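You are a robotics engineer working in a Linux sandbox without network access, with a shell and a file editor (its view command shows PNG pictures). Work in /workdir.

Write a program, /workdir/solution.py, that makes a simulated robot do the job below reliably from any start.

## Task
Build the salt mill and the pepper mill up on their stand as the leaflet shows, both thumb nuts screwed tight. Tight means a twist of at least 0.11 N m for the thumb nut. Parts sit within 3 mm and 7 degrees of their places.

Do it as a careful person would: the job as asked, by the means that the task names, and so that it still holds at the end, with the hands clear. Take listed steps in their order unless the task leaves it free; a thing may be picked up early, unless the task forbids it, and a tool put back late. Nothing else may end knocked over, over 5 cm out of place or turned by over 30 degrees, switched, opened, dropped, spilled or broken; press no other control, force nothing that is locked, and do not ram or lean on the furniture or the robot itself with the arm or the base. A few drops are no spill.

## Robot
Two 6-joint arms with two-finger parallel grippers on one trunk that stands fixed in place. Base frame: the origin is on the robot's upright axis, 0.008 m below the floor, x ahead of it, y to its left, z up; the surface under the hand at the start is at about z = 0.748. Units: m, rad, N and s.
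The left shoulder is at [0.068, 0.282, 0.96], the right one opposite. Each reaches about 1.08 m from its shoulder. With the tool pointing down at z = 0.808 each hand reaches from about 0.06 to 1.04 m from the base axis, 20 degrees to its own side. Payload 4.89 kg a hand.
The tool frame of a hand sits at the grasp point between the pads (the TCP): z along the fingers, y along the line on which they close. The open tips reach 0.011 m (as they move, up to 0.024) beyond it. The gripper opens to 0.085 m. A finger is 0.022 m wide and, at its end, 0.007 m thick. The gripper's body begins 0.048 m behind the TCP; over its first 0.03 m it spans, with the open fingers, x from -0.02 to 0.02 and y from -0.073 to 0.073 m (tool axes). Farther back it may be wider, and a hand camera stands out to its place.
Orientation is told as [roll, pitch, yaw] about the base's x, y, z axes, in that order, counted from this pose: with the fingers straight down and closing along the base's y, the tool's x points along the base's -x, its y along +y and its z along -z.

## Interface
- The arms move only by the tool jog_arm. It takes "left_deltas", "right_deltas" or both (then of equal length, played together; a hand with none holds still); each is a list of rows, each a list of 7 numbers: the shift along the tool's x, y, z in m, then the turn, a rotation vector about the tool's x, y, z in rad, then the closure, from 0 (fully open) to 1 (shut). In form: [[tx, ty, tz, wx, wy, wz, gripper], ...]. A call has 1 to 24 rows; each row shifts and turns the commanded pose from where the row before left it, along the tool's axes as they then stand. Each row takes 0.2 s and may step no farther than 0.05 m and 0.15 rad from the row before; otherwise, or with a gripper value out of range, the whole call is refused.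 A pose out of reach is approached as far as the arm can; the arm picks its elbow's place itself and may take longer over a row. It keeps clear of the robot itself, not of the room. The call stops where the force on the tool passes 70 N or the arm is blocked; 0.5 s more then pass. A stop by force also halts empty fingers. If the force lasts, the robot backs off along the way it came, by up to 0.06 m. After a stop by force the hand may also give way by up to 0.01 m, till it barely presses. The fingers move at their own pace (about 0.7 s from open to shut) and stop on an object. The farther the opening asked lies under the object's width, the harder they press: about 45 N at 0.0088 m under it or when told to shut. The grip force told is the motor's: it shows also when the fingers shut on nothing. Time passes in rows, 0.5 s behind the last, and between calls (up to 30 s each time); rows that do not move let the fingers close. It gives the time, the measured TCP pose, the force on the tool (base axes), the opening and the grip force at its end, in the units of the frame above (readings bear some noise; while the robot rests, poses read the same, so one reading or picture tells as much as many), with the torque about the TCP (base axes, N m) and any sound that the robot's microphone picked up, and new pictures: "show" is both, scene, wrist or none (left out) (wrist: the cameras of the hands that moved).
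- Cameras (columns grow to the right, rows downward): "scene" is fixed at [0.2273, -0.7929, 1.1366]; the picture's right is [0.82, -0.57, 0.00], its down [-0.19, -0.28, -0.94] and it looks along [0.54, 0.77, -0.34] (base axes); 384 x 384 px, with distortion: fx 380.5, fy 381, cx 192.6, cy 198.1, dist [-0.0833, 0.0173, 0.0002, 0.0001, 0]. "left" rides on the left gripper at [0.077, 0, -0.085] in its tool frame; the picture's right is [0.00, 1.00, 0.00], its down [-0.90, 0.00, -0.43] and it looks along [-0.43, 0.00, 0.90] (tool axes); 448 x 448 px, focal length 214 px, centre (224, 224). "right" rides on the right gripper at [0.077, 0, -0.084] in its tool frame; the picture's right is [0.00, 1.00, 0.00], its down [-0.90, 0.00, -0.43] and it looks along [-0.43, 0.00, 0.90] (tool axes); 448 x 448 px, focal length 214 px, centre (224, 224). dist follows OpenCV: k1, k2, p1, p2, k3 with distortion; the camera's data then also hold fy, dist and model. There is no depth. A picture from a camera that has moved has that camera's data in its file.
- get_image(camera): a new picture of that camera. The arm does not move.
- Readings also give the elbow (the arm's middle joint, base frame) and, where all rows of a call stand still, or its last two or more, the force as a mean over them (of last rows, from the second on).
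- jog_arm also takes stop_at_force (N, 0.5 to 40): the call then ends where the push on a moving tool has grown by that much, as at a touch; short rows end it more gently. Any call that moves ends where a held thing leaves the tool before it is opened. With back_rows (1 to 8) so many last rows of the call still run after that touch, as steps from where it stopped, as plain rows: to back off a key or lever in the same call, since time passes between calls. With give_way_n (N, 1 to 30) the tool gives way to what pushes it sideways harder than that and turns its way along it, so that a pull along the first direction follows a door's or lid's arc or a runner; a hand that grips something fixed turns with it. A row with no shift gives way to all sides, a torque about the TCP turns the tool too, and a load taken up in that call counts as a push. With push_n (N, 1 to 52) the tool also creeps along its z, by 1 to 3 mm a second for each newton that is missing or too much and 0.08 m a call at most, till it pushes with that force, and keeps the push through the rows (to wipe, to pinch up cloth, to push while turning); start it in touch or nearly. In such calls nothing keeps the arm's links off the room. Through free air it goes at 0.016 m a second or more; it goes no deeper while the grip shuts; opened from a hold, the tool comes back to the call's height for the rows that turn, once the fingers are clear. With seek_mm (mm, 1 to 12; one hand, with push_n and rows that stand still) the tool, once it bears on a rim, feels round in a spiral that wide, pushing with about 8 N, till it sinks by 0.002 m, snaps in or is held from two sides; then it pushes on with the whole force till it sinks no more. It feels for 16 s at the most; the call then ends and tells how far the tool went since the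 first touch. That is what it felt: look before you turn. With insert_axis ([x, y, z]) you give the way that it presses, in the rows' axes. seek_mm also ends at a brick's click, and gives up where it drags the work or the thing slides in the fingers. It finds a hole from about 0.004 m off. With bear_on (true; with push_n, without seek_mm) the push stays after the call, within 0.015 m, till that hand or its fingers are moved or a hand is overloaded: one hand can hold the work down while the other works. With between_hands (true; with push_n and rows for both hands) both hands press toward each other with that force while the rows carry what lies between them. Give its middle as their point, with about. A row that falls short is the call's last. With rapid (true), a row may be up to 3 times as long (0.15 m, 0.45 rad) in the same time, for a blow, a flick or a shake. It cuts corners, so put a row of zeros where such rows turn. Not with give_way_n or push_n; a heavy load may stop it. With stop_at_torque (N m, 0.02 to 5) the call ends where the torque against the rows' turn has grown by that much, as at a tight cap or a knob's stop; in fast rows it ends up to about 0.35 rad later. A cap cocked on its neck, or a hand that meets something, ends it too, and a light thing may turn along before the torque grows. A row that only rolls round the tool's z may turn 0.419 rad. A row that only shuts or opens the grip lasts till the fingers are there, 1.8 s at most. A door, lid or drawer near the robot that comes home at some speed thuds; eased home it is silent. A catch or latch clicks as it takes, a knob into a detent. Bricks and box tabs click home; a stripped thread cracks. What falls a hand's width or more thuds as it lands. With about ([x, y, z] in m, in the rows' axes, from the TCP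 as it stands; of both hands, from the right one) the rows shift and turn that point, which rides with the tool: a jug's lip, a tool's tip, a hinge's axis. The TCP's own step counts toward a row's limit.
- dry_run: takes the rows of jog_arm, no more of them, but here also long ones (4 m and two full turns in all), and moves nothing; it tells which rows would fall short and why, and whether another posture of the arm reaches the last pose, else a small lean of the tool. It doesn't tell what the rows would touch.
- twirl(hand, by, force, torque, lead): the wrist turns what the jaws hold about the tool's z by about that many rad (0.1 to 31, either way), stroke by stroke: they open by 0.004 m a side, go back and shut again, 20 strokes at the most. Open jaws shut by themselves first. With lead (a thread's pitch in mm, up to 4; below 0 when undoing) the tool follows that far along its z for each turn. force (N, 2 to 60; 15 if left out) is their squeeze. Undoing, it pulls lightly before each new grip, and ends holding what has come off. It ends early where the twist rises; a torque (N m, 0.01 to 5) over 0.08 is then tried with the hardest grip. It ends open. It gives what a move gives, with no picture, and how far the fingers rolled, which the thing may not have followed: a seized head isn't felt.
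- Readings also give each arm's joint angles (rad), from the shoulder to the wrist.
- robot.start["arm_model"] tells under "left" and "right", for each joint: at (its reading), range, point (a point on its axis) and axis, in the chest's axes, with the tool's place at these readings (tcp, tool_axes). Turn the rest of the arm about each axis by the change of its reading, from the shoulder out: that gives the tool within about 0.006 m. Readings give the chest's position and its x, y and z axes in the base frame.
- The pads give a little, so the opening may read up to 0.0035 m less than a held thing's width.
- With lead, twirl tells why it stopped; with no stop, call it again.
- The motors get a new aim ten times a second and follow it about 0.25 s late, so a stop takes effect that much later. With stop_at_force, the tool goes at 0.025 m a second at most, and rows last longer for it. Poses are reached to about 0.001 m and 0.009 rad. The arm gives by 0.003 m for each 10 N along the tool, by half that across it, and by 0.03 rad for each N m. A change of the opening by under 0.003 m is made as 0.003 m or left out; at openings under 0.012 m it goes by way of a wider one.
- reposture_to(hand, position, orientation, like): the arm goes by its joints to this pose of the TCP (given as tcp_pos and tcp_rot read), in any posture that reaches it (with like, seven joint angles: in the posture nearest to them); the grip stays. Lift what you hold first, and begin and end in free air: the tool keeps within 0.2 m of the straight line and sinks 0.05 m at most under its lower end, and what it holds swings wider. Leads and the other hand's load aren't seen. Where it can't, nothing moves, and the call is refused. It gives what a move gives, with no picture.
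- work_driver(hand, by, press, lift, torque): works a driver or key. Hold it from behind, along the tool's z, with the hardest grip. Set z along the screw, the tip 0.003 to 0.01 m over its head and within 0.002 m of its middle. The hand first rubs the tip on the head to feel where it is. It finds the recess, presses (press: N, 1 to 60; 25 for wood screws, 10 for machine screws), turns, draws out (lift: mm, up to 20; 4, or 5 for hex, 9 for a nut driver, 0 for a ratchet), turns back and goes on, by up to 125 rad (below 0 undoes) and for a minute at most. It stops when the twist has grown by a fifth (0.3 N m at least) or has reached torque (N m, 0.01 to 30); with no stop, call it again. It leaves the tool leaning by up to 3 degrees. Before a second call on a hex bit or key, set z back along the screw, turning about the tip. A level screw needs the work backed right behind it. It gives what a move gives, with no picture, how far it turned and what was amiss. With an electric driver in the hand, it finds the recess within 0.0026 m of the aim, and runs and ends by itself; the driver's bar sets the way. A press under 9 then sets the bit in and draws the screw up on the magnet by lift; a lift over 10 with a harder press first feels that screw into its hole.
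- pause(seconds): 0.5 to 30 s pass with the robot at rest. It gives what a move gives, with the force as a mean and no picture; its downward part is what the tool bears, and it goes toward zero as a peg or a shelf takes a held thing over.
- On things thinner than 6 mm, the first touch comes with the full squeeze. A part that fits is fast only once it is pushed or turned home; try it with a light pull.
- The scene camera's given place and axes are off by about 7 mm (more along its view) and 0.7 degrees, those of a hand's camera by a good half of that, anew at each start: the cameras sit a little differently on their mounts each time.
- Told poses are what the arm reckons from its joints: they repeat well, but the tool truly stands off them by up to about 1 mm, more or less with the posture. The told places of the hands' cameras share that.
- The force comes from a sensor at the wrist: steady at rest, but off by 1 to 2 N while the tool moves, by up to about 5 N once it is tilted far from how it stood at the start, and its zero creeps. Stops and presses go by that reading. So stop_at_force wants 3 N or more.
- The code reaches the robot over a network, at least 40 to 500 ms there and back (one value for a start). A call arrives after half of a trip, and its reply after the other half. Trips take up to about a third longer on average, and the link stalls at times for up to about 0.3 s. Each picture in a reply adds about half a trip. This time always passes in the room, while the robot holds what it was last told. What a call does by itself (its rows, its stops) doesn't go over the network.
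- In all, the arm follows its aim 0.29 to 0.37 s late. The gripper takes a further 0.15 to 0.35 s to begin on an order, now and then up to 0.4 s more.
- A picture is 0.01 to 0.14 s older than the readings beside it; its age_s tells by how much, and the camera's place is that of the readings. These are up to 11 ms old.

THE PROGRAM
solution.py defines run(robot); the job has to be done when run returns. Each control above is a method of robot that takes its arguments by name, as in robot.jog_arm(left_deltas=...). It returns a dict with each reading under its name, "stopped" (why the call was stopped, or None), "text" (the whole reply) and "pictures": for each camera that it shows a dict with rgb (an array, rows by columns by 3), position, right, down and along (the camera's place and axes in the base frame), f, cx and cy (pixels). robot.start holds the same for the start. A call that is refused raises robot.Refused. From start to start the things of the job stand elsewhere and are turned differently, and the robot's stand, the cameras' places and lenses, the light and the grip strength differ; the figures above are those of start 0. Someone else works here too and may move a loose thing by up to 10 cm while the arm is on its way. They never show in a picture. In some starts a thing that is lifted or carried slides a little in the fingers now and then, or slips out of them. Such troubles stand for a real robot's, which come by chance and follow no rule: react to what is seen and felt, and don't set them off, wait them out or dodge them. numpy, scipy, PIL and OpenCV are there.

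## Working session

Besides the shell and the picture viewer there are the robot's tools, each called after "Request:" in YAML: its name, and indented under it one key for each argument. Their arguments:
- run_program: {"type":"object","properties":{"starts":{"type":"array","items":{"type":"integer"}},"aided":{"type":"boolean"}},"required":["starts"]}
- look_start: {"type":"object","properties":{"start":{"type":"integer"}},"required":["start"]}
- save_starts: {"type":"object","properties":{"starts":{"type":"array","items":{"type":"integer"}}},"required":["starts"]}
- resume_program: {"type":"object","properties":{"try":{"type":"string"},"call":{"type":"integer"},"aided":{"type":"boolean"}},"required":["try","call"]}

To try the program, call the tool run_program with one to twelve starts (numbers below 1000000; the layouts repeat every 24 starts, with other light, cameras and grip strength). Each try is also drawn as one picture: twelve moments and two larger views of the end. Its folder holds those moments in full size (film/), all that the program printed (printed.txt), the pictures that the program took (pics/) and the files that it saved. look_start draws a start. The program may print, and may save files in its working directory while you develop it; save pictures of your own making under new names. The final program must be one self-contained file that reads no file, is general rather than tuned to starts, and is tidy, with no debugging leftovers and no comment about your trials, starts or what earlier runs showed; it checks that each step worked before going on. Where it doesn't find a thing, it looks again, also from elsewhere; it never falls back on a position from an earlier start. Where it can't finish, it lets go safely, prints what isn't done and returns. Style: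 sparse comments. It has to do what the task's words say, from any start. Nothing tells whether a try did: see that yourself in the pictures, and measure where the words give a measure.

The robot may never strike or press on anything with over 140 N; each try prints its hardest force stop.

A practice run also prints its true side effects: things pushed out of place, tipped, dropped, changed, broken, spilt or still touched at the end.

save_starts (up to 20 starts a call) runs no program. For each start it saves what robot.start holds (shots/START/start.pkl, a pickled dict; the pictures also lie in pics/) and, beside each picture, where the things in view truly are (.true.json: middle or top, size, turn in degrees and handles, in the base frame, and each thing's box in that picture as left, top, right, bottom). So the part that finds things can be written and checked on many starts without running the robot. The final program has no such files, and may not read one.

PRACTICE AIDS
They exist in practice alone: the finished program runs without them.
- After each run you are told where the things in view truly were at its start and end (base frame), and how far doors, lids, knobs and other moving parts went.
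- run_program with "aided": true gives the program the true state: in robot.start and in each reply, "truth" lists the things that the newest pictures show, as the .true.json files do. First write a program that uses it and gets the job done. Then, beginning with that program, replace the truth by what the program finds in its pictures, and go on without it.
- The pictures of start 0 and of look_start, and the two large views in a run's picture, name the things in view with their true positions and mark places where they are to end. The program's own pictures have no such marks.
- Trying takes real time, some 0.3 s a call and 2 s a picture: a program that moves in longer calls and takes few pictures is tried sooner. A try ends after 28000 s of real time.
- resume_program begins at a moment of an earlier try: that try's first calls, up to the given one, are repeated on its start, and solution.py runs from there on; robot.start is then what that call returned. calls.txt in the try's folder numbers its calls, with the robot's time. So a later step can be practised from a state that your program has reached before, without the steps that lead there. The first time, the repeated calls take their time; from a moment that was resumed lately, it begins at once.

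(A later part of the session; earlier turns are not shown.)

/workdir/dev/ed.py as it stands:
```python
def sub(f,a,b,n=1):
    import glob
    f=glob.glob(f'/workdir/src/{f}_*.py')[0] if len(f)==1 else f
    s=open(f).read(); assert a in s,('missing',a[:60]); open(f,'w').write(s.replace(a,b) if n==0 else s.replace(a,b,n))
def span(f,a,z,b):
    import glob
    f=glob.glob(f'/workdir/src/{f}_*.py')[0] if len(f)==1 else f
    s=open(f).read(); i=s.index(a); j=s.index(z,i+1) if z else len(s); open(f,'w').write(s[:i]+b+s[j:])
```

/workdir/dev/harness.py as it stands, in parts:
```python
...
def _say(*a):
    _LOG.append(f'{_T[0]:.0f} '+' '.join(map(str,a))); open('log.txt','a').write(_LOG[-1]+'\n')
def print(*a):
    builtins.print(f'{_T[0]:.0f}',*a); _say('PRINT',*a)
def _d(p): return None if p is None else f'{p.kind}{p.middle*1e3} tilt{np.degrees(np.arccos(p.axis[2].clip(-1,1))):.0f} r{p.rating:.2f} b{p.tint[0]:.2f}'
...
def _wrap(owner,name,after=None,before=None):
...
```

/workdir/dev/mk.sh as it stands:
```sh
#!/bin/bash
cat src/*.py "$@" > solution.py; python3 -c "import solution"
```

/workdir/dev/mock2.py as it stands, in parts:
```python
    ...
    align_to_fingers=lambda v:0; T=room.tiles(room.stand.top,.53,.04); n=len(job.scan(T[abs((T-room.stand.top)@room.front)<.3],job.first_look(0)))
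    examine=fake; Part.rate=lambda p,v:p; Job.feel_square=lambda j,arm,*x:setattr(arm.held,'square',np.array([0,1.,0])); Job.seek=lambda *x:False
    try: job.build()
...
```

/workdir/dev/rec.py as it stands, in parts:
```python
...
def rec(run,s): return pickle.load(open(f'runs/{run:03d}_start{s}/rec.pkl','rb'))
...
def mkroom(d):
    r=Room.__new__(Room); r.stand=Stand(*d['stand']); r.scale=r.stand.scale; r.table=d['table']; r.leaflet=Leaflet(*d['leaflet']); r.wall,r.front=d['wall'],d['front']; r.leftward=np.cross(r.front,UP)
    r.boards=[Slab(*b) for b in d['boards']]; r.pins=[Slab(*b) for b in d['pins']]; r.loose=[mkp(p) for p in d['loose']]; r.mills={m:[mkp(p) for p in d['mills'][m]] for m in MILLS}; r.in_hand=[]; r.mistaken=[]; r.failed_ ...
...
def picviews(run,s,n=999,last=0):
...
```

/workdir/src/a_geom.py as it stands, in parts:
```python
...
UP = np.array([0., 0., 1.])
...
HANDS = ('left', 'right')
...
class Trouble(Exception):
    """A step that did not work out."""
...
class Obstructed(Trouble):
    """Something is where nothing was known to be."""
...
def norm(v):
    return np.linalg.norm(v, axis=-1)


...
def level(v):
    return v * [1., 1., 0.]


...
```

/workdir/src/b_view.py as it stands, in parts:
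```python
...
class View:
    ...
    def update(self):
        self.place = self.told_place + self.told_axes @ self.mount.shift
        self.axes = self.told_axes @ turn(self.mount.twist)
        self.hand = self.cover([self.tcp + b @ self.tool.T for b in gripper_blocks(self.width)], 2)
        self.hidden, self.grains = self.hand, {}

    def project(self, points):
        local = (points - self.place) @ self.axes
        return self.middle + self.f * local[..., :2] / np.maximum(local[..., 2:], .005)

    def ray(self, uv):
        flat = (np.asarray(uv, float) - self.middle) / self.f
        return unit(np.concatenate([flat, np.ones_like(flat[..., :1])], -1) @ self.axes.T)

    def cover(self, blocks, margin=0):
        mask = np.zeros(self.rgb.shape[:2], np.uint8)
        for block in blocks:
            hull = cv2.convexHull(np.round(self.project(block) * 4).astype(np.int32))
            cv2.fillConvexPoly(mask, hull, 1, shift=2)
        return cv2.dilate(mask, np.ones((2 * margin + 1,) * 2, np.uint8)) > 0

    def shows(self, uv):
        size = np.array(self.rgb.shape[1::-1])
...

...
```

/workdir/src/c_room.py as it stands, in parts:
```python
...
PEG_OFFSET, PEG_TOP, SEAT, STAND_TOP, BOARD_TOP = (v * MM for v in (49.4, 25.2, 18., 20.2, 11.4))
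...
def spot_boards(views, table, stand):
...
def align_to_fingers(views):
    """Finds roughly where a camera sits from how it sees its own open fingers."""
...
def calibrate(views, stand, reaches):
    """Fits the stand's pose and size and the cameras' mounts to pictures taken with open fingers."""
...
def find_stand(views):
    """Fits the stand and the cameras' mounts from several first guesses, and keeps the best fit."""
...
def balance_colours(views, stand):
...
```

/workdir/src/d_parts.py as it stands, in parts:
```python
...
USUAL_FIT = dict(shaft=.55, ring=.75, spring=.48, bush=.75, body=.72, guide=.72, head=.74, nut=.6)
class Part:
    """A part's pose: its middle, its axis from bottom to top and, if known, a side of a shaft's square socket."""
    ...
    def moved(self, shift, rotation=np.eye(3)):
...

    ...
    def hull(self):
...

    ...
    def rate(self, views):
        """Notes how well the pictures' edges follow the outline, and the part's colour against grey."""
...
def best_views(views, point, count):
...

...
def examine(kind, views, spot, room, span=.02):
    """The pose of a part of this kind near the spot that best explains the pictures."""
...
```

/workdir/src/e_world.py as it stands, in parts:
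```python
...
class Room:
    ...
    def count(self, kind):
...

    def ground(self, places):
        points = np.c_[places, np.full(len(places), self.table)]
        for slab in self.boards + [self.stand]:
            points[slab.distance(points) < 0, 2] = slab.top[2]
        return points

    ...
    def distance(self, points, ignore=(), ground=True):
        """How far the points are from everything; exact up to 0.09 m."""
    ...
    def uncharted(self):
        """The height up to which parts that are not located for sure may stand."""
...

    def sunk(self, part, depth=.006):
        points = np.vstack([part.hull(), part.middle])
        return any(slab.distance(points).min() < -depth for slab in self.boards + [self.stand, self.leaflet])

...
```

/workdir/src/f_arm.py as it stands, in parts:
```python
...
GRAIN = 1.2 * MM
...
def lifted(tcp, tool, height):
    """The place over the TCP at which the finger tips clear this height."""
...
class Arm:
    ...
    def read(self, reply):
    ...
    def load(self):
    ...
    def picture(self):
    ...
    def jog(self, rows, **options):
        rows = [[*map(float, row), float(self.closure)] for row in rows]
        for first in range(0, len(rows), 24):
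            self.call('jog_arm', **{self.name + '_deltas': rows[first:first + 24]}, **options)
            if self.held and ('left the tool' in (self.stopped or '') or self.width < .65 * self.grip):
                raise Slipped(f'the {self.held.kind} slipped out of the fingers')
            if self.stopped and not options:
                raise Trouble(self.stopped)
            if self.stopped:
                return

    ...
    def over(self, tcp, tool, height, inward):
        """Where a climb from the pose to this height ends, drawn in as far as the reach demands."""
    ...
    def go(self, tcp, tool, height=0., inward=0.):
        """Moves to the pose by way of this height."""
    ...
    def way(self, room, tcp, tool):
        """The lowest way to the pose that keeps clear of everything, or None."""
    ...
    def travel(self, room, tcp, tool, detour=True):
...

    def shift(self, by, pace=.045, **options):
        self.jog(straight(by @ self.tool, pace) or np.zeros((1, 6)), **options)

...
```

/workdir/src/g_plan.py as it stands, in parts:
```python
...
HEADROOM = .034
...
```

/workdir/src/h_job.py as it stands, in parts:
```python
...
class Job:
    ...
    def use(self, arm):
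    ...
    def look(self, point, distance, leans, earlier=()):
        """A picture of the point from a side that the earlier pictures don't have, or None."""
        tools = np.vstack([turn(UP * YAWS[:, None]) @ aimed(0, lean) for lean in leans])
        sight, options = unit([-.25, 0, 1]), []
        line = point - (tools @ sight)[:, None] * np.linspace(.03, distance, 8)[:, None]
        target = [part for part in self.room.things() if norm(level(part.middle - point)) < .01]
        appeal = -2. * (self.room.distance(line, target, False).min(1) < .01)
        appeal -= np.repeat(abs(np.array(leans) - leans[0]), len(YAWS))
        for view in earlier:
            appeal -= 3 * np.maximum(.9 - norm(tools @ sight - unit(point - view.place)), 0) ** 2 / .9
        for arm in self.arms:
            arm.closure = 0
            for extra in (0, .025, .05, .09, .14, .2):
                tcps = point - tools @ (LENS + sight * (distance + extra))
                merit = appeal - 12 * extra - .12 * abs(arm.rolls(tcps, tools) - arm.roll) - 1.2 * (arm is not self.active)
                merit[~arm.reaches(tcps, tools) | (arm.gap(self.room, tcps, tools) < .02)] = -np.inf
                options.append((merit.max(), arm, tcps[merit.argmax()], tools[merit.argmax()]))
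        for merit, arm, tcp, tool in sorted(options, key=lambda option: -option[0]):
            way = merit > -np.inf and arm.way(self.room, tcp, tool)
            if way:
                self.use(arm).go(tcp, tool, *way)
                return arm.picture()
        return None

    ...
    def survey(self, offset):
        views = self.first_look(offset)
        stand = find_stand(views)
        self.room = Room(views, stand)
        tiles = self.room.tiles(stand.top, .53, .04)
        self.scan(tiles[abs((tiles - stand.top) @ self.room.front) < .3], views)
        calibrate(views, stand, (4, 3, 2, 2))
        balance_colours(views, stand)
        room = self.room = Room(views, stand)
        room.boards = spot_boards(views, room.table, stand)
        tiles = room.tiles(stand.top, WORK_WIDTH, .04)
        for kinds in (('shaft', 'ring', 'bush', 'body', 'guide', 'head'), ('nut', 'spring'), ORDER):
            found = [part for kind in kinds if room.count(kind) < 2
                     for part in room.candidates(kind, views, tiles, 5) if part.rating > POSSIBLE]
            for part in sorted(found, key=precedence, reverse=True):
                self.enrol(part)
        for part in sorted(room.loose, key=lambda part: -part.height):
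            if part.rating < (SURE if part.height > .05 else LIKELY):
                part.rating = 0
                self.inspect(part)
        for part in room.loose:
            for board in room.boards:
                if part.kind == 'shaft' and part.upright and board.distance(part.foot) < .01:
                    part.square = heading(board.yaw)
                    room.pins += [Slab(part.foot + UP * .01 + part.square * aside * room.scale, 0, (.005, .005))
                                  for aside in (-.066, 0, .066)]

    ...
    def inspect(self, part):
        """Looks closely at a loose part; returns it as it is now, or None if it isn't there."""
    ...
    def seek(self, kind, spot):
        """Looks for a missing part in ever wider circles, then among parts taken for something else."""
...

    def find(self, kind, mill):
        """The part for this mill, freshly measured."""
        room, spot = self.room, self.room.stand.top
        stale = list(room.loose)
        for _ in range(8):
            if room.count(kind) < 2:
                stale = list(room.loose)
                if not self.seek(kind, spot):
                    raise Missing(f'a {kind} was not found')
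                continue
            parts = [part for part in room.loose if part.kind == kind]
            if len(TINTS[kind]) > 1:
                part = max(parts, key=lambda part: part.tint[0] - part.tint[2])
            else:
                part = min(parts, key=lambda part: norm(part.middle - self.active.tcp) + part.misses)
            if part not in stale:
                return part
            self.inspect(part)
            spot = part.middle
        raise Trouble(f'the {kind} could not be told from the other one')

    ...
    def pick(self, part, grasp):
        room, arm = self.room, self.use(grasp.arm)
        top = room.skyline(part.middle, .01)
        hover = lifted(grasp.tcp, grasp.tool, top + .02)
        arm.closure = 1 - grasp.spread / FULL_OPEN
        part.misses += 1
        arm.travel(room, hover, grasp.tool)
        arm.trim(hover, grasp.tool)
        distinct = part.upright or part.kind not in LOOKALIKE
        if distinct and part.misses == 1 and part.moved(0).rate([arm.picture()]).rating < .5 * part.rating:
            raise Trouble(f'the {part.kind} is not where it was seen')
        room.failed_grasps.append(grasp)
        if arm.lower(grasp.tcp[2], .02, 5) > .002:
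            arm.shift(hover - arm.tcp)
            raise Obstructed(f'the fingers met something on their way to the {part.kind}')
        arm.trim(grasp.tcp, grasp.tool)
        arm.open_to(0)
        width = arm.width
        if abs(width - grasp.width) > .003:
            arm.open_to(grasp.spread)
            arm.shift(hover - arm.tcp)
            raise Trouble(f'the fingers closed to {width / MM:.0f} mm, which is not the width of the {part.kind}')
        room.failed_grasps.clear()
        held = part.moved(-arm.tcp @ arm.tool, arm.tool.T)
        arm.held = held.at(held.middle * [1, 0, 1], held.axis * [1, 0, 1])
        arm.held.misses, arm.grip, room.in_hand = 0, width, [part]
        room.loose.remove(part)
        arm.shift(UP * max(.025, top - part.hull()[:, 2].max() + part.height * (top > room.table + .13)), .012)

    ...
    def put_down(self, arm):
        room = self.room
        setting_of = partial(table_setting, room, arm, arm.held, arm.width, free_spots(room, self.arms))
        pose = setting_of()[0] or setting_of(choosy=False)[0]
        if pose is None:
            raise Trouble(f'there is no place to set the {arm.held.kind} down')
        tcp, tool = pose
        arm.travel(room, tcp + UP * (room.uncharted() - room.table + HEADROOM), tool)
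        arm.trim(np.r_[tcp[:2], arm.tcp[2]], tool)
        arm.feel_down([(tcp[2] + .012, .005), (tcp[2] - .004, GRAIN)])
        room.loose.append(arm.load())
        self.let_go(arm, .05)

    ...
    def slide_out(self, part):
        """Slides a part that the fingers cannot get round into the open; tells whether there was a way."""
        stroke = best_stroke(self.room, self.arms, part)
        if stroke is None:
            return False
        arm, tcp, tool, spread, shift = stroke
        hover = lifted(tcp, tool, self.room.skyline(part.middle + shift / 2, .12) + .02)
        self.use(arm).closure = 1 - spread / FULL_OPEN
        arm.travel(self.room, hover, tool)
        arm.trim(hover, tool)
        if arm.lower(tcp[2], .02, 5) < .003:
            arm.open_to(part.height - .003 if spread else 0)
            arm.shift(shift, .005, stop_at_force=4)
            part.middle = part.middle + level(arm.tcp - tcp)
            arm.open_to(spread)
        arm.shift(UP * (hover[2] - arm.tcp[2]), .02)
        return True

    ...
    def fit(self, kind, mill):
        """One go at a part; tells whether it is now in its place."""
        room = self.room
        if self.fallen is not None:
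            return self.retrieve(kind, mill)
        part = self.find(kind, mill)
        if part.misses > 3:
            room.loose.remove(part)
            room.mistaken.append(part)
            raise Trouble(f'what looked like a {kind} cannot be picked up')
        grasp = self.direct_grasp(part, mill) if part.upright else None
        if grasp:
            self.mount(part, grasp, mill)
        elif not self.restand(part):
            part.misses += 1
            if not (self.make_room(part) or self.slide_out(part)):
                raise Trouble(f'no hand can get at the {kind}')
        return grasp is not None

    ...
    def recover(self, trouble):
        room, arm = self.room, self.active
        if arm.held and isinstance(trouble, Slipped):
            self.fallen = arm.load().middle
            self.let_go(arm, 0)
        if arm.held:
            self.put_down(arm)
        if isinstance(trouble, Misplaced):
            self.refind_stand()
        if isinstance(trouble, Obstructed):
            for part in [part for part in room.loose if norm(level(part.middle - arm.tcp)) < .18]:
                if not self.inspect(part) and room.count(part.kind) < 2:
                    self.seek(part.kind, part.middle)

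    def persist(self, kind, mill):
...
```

View /workdir/m.png

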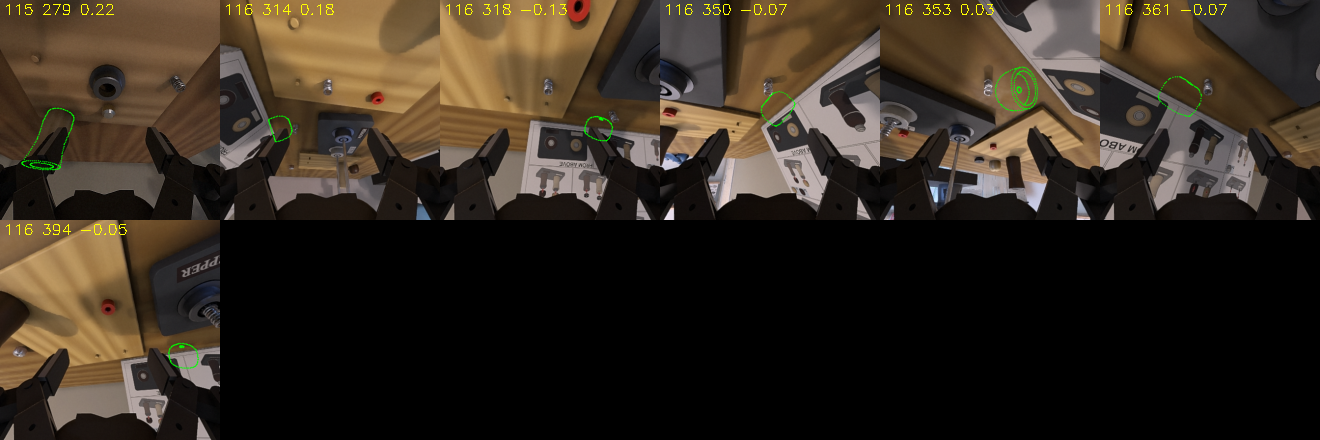

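```bash
cd /workdir && grep -n "class .*Trouble\|class Trouble" -A2 src/a_geom.py && grep -n "\.ray(" -r src dev | head; PYTHONPATH=dev python3 - <<'EOF'
from ed import *
span('b','    def ray(self, uv):','    def cover(','')
sub('e','''    def ground(self, places):''','''    def crest(self, around):
        """How high a loose part could stand here, had someone moved it."""
        near = [np.ptp(part.hull()[:, 2]) for part in self.loose if norm(level(part.middle - around)) < .22]
        return self.table + BOARD_TOP * self.scale + max(near, default=0)

    def ground(self, places):''')
sub('e','''    def sunk(self, part''','''    def compare(self, view):
        """Stops trusting the place of each bulky part that the picture should show but doesn't."""
        for part in self.loose:
            if part.kind in ('body', 'head') and norm(part.middle - view.place) < .35:
                framed = view.shows(view.project(part.hull())).mean() > .5
                unhidden = self.distance(np.linspace(part.middle, view.place, 24), [part], False).min() > 0
                if framed and unhidden and part.moved(0).rate([view]).fit < .2 * USUAL_FIT[part.kind]:
                    part.rating = 0

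    def sunk(self, part''')
sub('f','''                raise Trouble(self.stopped)''','''                raise Obstructed(self.stopped)''')
sub('f','''    def shift(self, by''','''    def approach(self, room, tcp, tool):
        """Travels to the pose, but feels its way down below the top of any part that may have been moved there."""
        above = self.over(tcp, tool, lifted(tcp, tool, room.crest(tcp))[2], 0)
        self.travel(room, above, tool)
        if above[2] > tcp[2] + GRAIN:
            self.shift(tcp - self.tcp, .02, stop_at_force=6)
            if self.stopped:
                self.shift(above - self.tcp)
                raise Obstructed('the hand met something on its way down')

    def shift(self, by''')
sub('h','''            way = merit > -np.inf and arm.way(self.room, tcp, tool)
            if way:
                self.use(arm).go(tcp, tool, *way)
                return arm.picture()
''','''            if merit > -np.inf and arm.way(self.room, tcp, tool):
                self.use(arm).approach(self.room, tcp, tool)
                view = arm.picture()
                self.room.compare(view)
                return view
''')
sub('h','''    def find(self, kind, mill):
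        """The part for this mill, freshly measured."""
''','''    def relocate(self, parts):
        for part in sorted(parts, key=lambda part: -part.height):
            if not self.inspect(part) and self.room.count(part.kind) < 2:
                self.seek(part.kind, part.middle)

    def find(self, kind):
        """The part to fit next, freshly measured; of two that differ, the paler is the salt mill's."""
''')
sub('h','''            self.inspect(part)
            spot = part.middle
''','''            self.inspect(part)
            self.relocate([other for other in room.loose if not other.rating])
            spot = part.middle
''')
sub('h','self.find(kind, mill)','self.find(kind)')
sub('h','''            for part in [part for part in room.loose if norm(level(part.middle - arm.tcp)) < .18]:
                if not self.inspect(part) and room.count(part.kind) < 2:
                    self.seek(part.kind, part.middle)
''','''            self.relocate([part for part in room.loose if norm(level(part.middle - arm.tcp)) < .2])
''')
sub('h','''        arm.travel(room, hover, grasp.tool)
''','''        arm.approach(room, hover, grasp.tool)
''')
sub('h','''        arm.travel(room, tcp + UP * (room.uncharted() - room.table + HEADROOM), tool)''','''        arm.approach(room, tcp + UP * (room.uncharted() - room.table + HEADROOM), tool)''')
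sub('h','''        arm.travel(self.room, hover, tool)
''','''        arm.approach(self.room, hover, tool)
''')
EOF
diff -r bak/src027 src | grep -c '^[<>]'; sed -n '/class Mock/,/for s in map/p' dev/mock.py; ls data/room*
```

```text
18:class Trouble(Exception):
19-    """A step that did not work out."""
20-
--
22:class Slipped(Trouble):
23-    """The part is not in the fingers."""
24-
--
26:class Missing(Trouble):
27-    """A part is nowhere to be seen."""
28-
--
30:class Obstructed(Trouble):
31-    """Something is where nothing was known to be."""
32-
--
34:class Misplaced(Trouble):
35-    """The stand is not where it was."""
36-
61
class Mock:
    class Refused(Exception): pass
    def __init__(s,start):
        s.start=start; s.p={h:np.array(start[h+'_tcp_pos']) for h in HANDS}; s.R={h:aimed(0) for h in HANDS}; s.w={h:.0853 for h in HANDS}; s.t=0; s.hold=0
    def jog_arm(s,**k):
        h='left' if 'left_deltas' in k else 'right'; a=job.arms[HANDS.index(h)]; rows=k[h+'_deltas']; assert 0<len(rows)<=24
        for r in rows:
            assert norm(np.array(r[:3]))<=.05 and norm(np.array(r[3:6]))<=.15 and 0<=r[6]<=1,r
            s.p[h]=s.p[h]+s.R[h]@r[:3]; s.R[h]=s.R[h]@turn(r[3:6]); s.t+=max(.2,norm(np.array(r[:3]))/.025*('stop_at_force' in k))
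            if not a.reaches(s.p[h][None],s.R[h][None])[0]: 
                e=a.links(s.p[h][None],s.R[h][None])[0][0,3]-a.shoulder; s.bad=getattr(s,'bad',set())|{(round(float(norm(e)),2),round(float(a.rolls(s.p[h],s.R[h])))//3)}
        s.w[h]=.0853*(1-r[6]) if r[6]<1 else s.hold; s.t+=.9
        return {h+'_tcp_pos':s.p[h],h+'_tcp_rot':Rotation.from_matrix(s.R[h]@TOOL_DOWN).as_euler('xyz'),h+'_width':s.w[h],h+'_joint angles':[-a.side*a.rolls(s.p[h],s.R[h])],'stopped':None}
def pic(a):
    ax=a.tool@np.array([[0,1,0],[-.9,0,-.43],[-.43,0,.9]]).T
    return View(dict(rgb=np.zeros((448,448,3),np.uint8),f=213.5,cx=224,cy=224,position=a.tcp+a.tool@LENS,right=ax[:,0],down=ax[:,1],along=ax[:,2]),a.mount,a.tcp,a.tool,a.width)
Arm.picture=pic
_ex=examine; _pick=Job.pick
def pick(j,p,g): p.handled=1; j.robot.hold=g.width; out.append(f"{p.kind[:3]}{'' if p.upright else round(np.degrees(np.arccos(p.axis[2])))}{g.arm.name[0].upper()}{g.lean:g}"); _pick(j,p,g)
Job.pick=pick; Job.tighten=lambda j,a:None; Job.survey=lambda j,o:None; Job.check_hold=lambda *a:0; _fd=Arm.feel_down; Arm.feel_down=lambda a,st:_fd(a,st[:-1]+[(st[-1][0]+.004*(len(st)-1),.002)]) or len(st)>1; _rate=Part.rate
def fake(kind,views,spot,room,*a):
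    p=min([p for p in room.loose if p.kind==kind],key=lambda p:norm(p.middle-spot)); q=Part(kind,p.middle,p.axis,p.scale); q.tint=p.tint; q.rating=1
    if getattr(p,'handled',0):
        q.axis=UP if q.axis[2]>.8 else unit(level(q.axis)); q.middle[2]=room.table+q.shape.rest_height(q.axis)*q.scale
    return q
for s in map(int,sys.argv[1:]):
data/room16_0.pk
data/room17_27.pk
data/room17_35.pk
data/room17_37.pk
data/room17_39.pk
data/room18_28.pk
data/room18_30.pk
data/room18_31.pk
data/room18_32.pk
data/room18_33.pk
data/room18_34.pk
data/room18_38.pk
data/room18_41.pk
data/room18_47.pk
data/room19_51.pk
data/room19_63.pk
data/room19_66.pk
data/room21_78.pk
data/room22_83.pk
data/room22_92.pk
```

```bash
cd /workdir && export OMP_NUM_THREADS=1; cat > dev/p140c.py <<'EOF'
exec(open('dev/rec.py').read())
V=picviews(28,140); G=[l.split() for l in open('runs/028_start140/calls.txt') if 'get_image' in l]
room=mkroom(pickle.load(open('data/room18_41.pk','rb')))
for v,g in zip(V,G):
    if 205<int(g[0])<250:
        p=Part('body',[.544,.185,.806],UP,1.05); p.rating=1; room.loose=[p]; room.compare(v); print(g[0],p.rating,round(v.shows(v.project(p.hull())).mean(),2),round(p.moved(0).rate([v]).fit,2),end='; ')
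EOF
python3 dev/p140c.py; echo; sed -i 's/examine=fake; /examine=fake; Room.compare=lambda *x:0; /' dev/mock2.py; (timeout 550 python3 dev/mock2.py 18:41 16:0 17:27 18:28 18:30 > /tmp/m1.txt 2>&1 & timeout 550 python3 dev/mock2.py 19:51 19:63 21:78 22:83 22:92 > /tmp/m2.txt 2>&1; wait); cat /tmp/m1.txt /tmp/m2.txt
```

```text
208 1 0.0 0.0; 210 0 0.74 0.03; 212 0 0.78 0.13; 216 1 0.67 0.18; 226 1 1.0 0.23; 228 1 1.0 0.43; 230 1 1.0 0.36; 232 0 0.76 -0.02; 234 0 0.72 0.05; 237 0 0.96 0.04; 239 0 0.82 -0.06; 241 0 0.76 -0.03; 243 0 0.74 0.03; 246 0 0.94 0.05; 248 0 0.81 -0.07; 
18:41 23 714 25 side0.73 bod90R-2 bod90R-0.8
Traceback (most recent call last):
  File "/workdir/dev/mock2.py", line 17, in <module>
    try: job.build()
         ~~~~~~~~~^^
  File "<string>", line 1956, in build
  File "<string>", line 1942, in persist
  File "<string>", line 1887, in fit
  File "<string>", line 1776, in direct_grasp
  File "<string>", line 1330, in grasps
  File "<string>", line 1280, in __init__
  File "<string>", line 743, in moved
ValueError: matmul: Input operand 1 does not have enough dimensions (has 0, gufunc core with signature (n?,k),(k,m?)->(n?,m?) requires 1)
19:51 25 814 36 side0.74 bod90L1.7 bod90L-0.8 gui29R0 hea16R0
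19:63 23 693 24 side0.69 bod90R1.7 bod90R-0.8
21:78 23 763 29 side0.73 gui37R-0.2 hea18R0.2
salt guide: a guide was not found
salt guide: a guide was not found
salt guide: a guide was not found
salt guide: a guide was not found
FAIL the guide of the salt mill could not be fitted
22:83 26 570 23 side0.74 bod90L1.7 bod90L-0.8 bod90R0.95
22:92 23 798 39 side0.74 gui42L-0.35 hea15L0 nut180R-2.55 nut90R-1.2
```

```bash
cd /workdir && export OMP_NUM_THREADS=1; python3 - <<'EOF'
exec(open('dev/rec.py').read())
for n in ('16_0','22_83'):
    d=pickle.load(open(f'data/room{n}.pk','rb')); print(n,[t[6] for t in d['loose'] if t[0]=='shaft'],'guides',sum(t[0]=='guide' for t in d['loose']))
V=picviews(28,140,60); G=[l.split() for l in open('runs/028_start140/calls.txt') if 'get_image' in l]
S=V[:24]
for h in HANDS: align_to_fingers([v for v in V[:14] if v.hand_name==h])
for v in S: v.update()
stand=find_stand(V[:14]); calibrate(S,stand,(4,3,2,2)); balance_colours(S,stand); room=Room(S,stand); room.boards=spot_boards(S,room.table,stand)
spot=np.array([.544,.185,.806]); b=examine('body',best_views(S,spot,5),spot,room); print(b.middle,b.rating,room.scale)
for v,g in zip(V,G):
    if 205<int(g[0])<250:
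        v.update(); p=b.moved(0); room.loose=[p]; room.compare(v); print(g[0],round(p.rating,1),round(p.moved(0).rate([v]).fit,2),end='; ')
EOF
echo; timeout 500 python3 dev/mock2.py 17:27 18:28 18:30 18:31 18:32 18:33 18:47
```

```text
16_0 [np.float64(1.6278973244541521), np.float64(1.7847454418278577)] guides 2
22_83 [array([0.2 , 0.98, 0.  ]), array([0.2 , 0.98, 0.  ])] guides 1
[0.54 0.18 0.81] 0.9477472910110012 1.1054769199761751
208 0.9 0.0; 210 0.9 0.52; 212 0.9 0.25; 216 0.9 0.28; 226 0.9 0.58; 228 0.9 0.7; 230 0.9 0.51; 232 0 -0.0; 234 0 0.01; 237 0 0.01; 239 0 -0.04; 241 0 -0.01; 243 0 0.0; 246 0 0.0; 
17:27 25 822 38 side0.74 bod90L1.7 bod90L-0.8 gui31R0 hea16R0
18:28 25 751 34 side0.79 gui11L0.2 hea28R0.2 hea25L0
18:30 22 767 31 side0.74 gui42R-0.35 hea16R0
18:31 24 809 40 side0.75 hea18R0 hea27L-0.2 nut180L-2.55 nut90L0.7
18:32 23 704 27 side0.75 bod90L-1.7 bod90L0.8
salt spring: a spring was not found
salt spring: a spring was not found
salt spring: a spring was not found
salt spring: a spring was not found
FAIL the spring of the salt mill could not be fitted
18:33 26 246 6 side0.75 
18:47 25 748 29 side0.73 bod90R-2 bod90R0.8 hea21L-0.2
```

```bash
cd /workdir && python3 -c "
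import pickle; d=pickle.load(open('data/room18_33.pk','rb')); print('springs in saved room',sum(t[0]=='spring' for t in d['loose']))"
cat >> dev/harness.py <<'EOF'
_K=[]
def _cmp0(room,v): _K[:]=[p for p in room.loose if p.rating]
def _cmp1(r,room,v):
    for p in _K:
        if not p.rating: _say('  GONE?',_d(p))
_wrap(Room,'compare',_cmp1,_cmp0)
EOF
cp -r src bak/src030 && dev/mk.sh dev/harness.py
```

```text
springs in saved room 1
```

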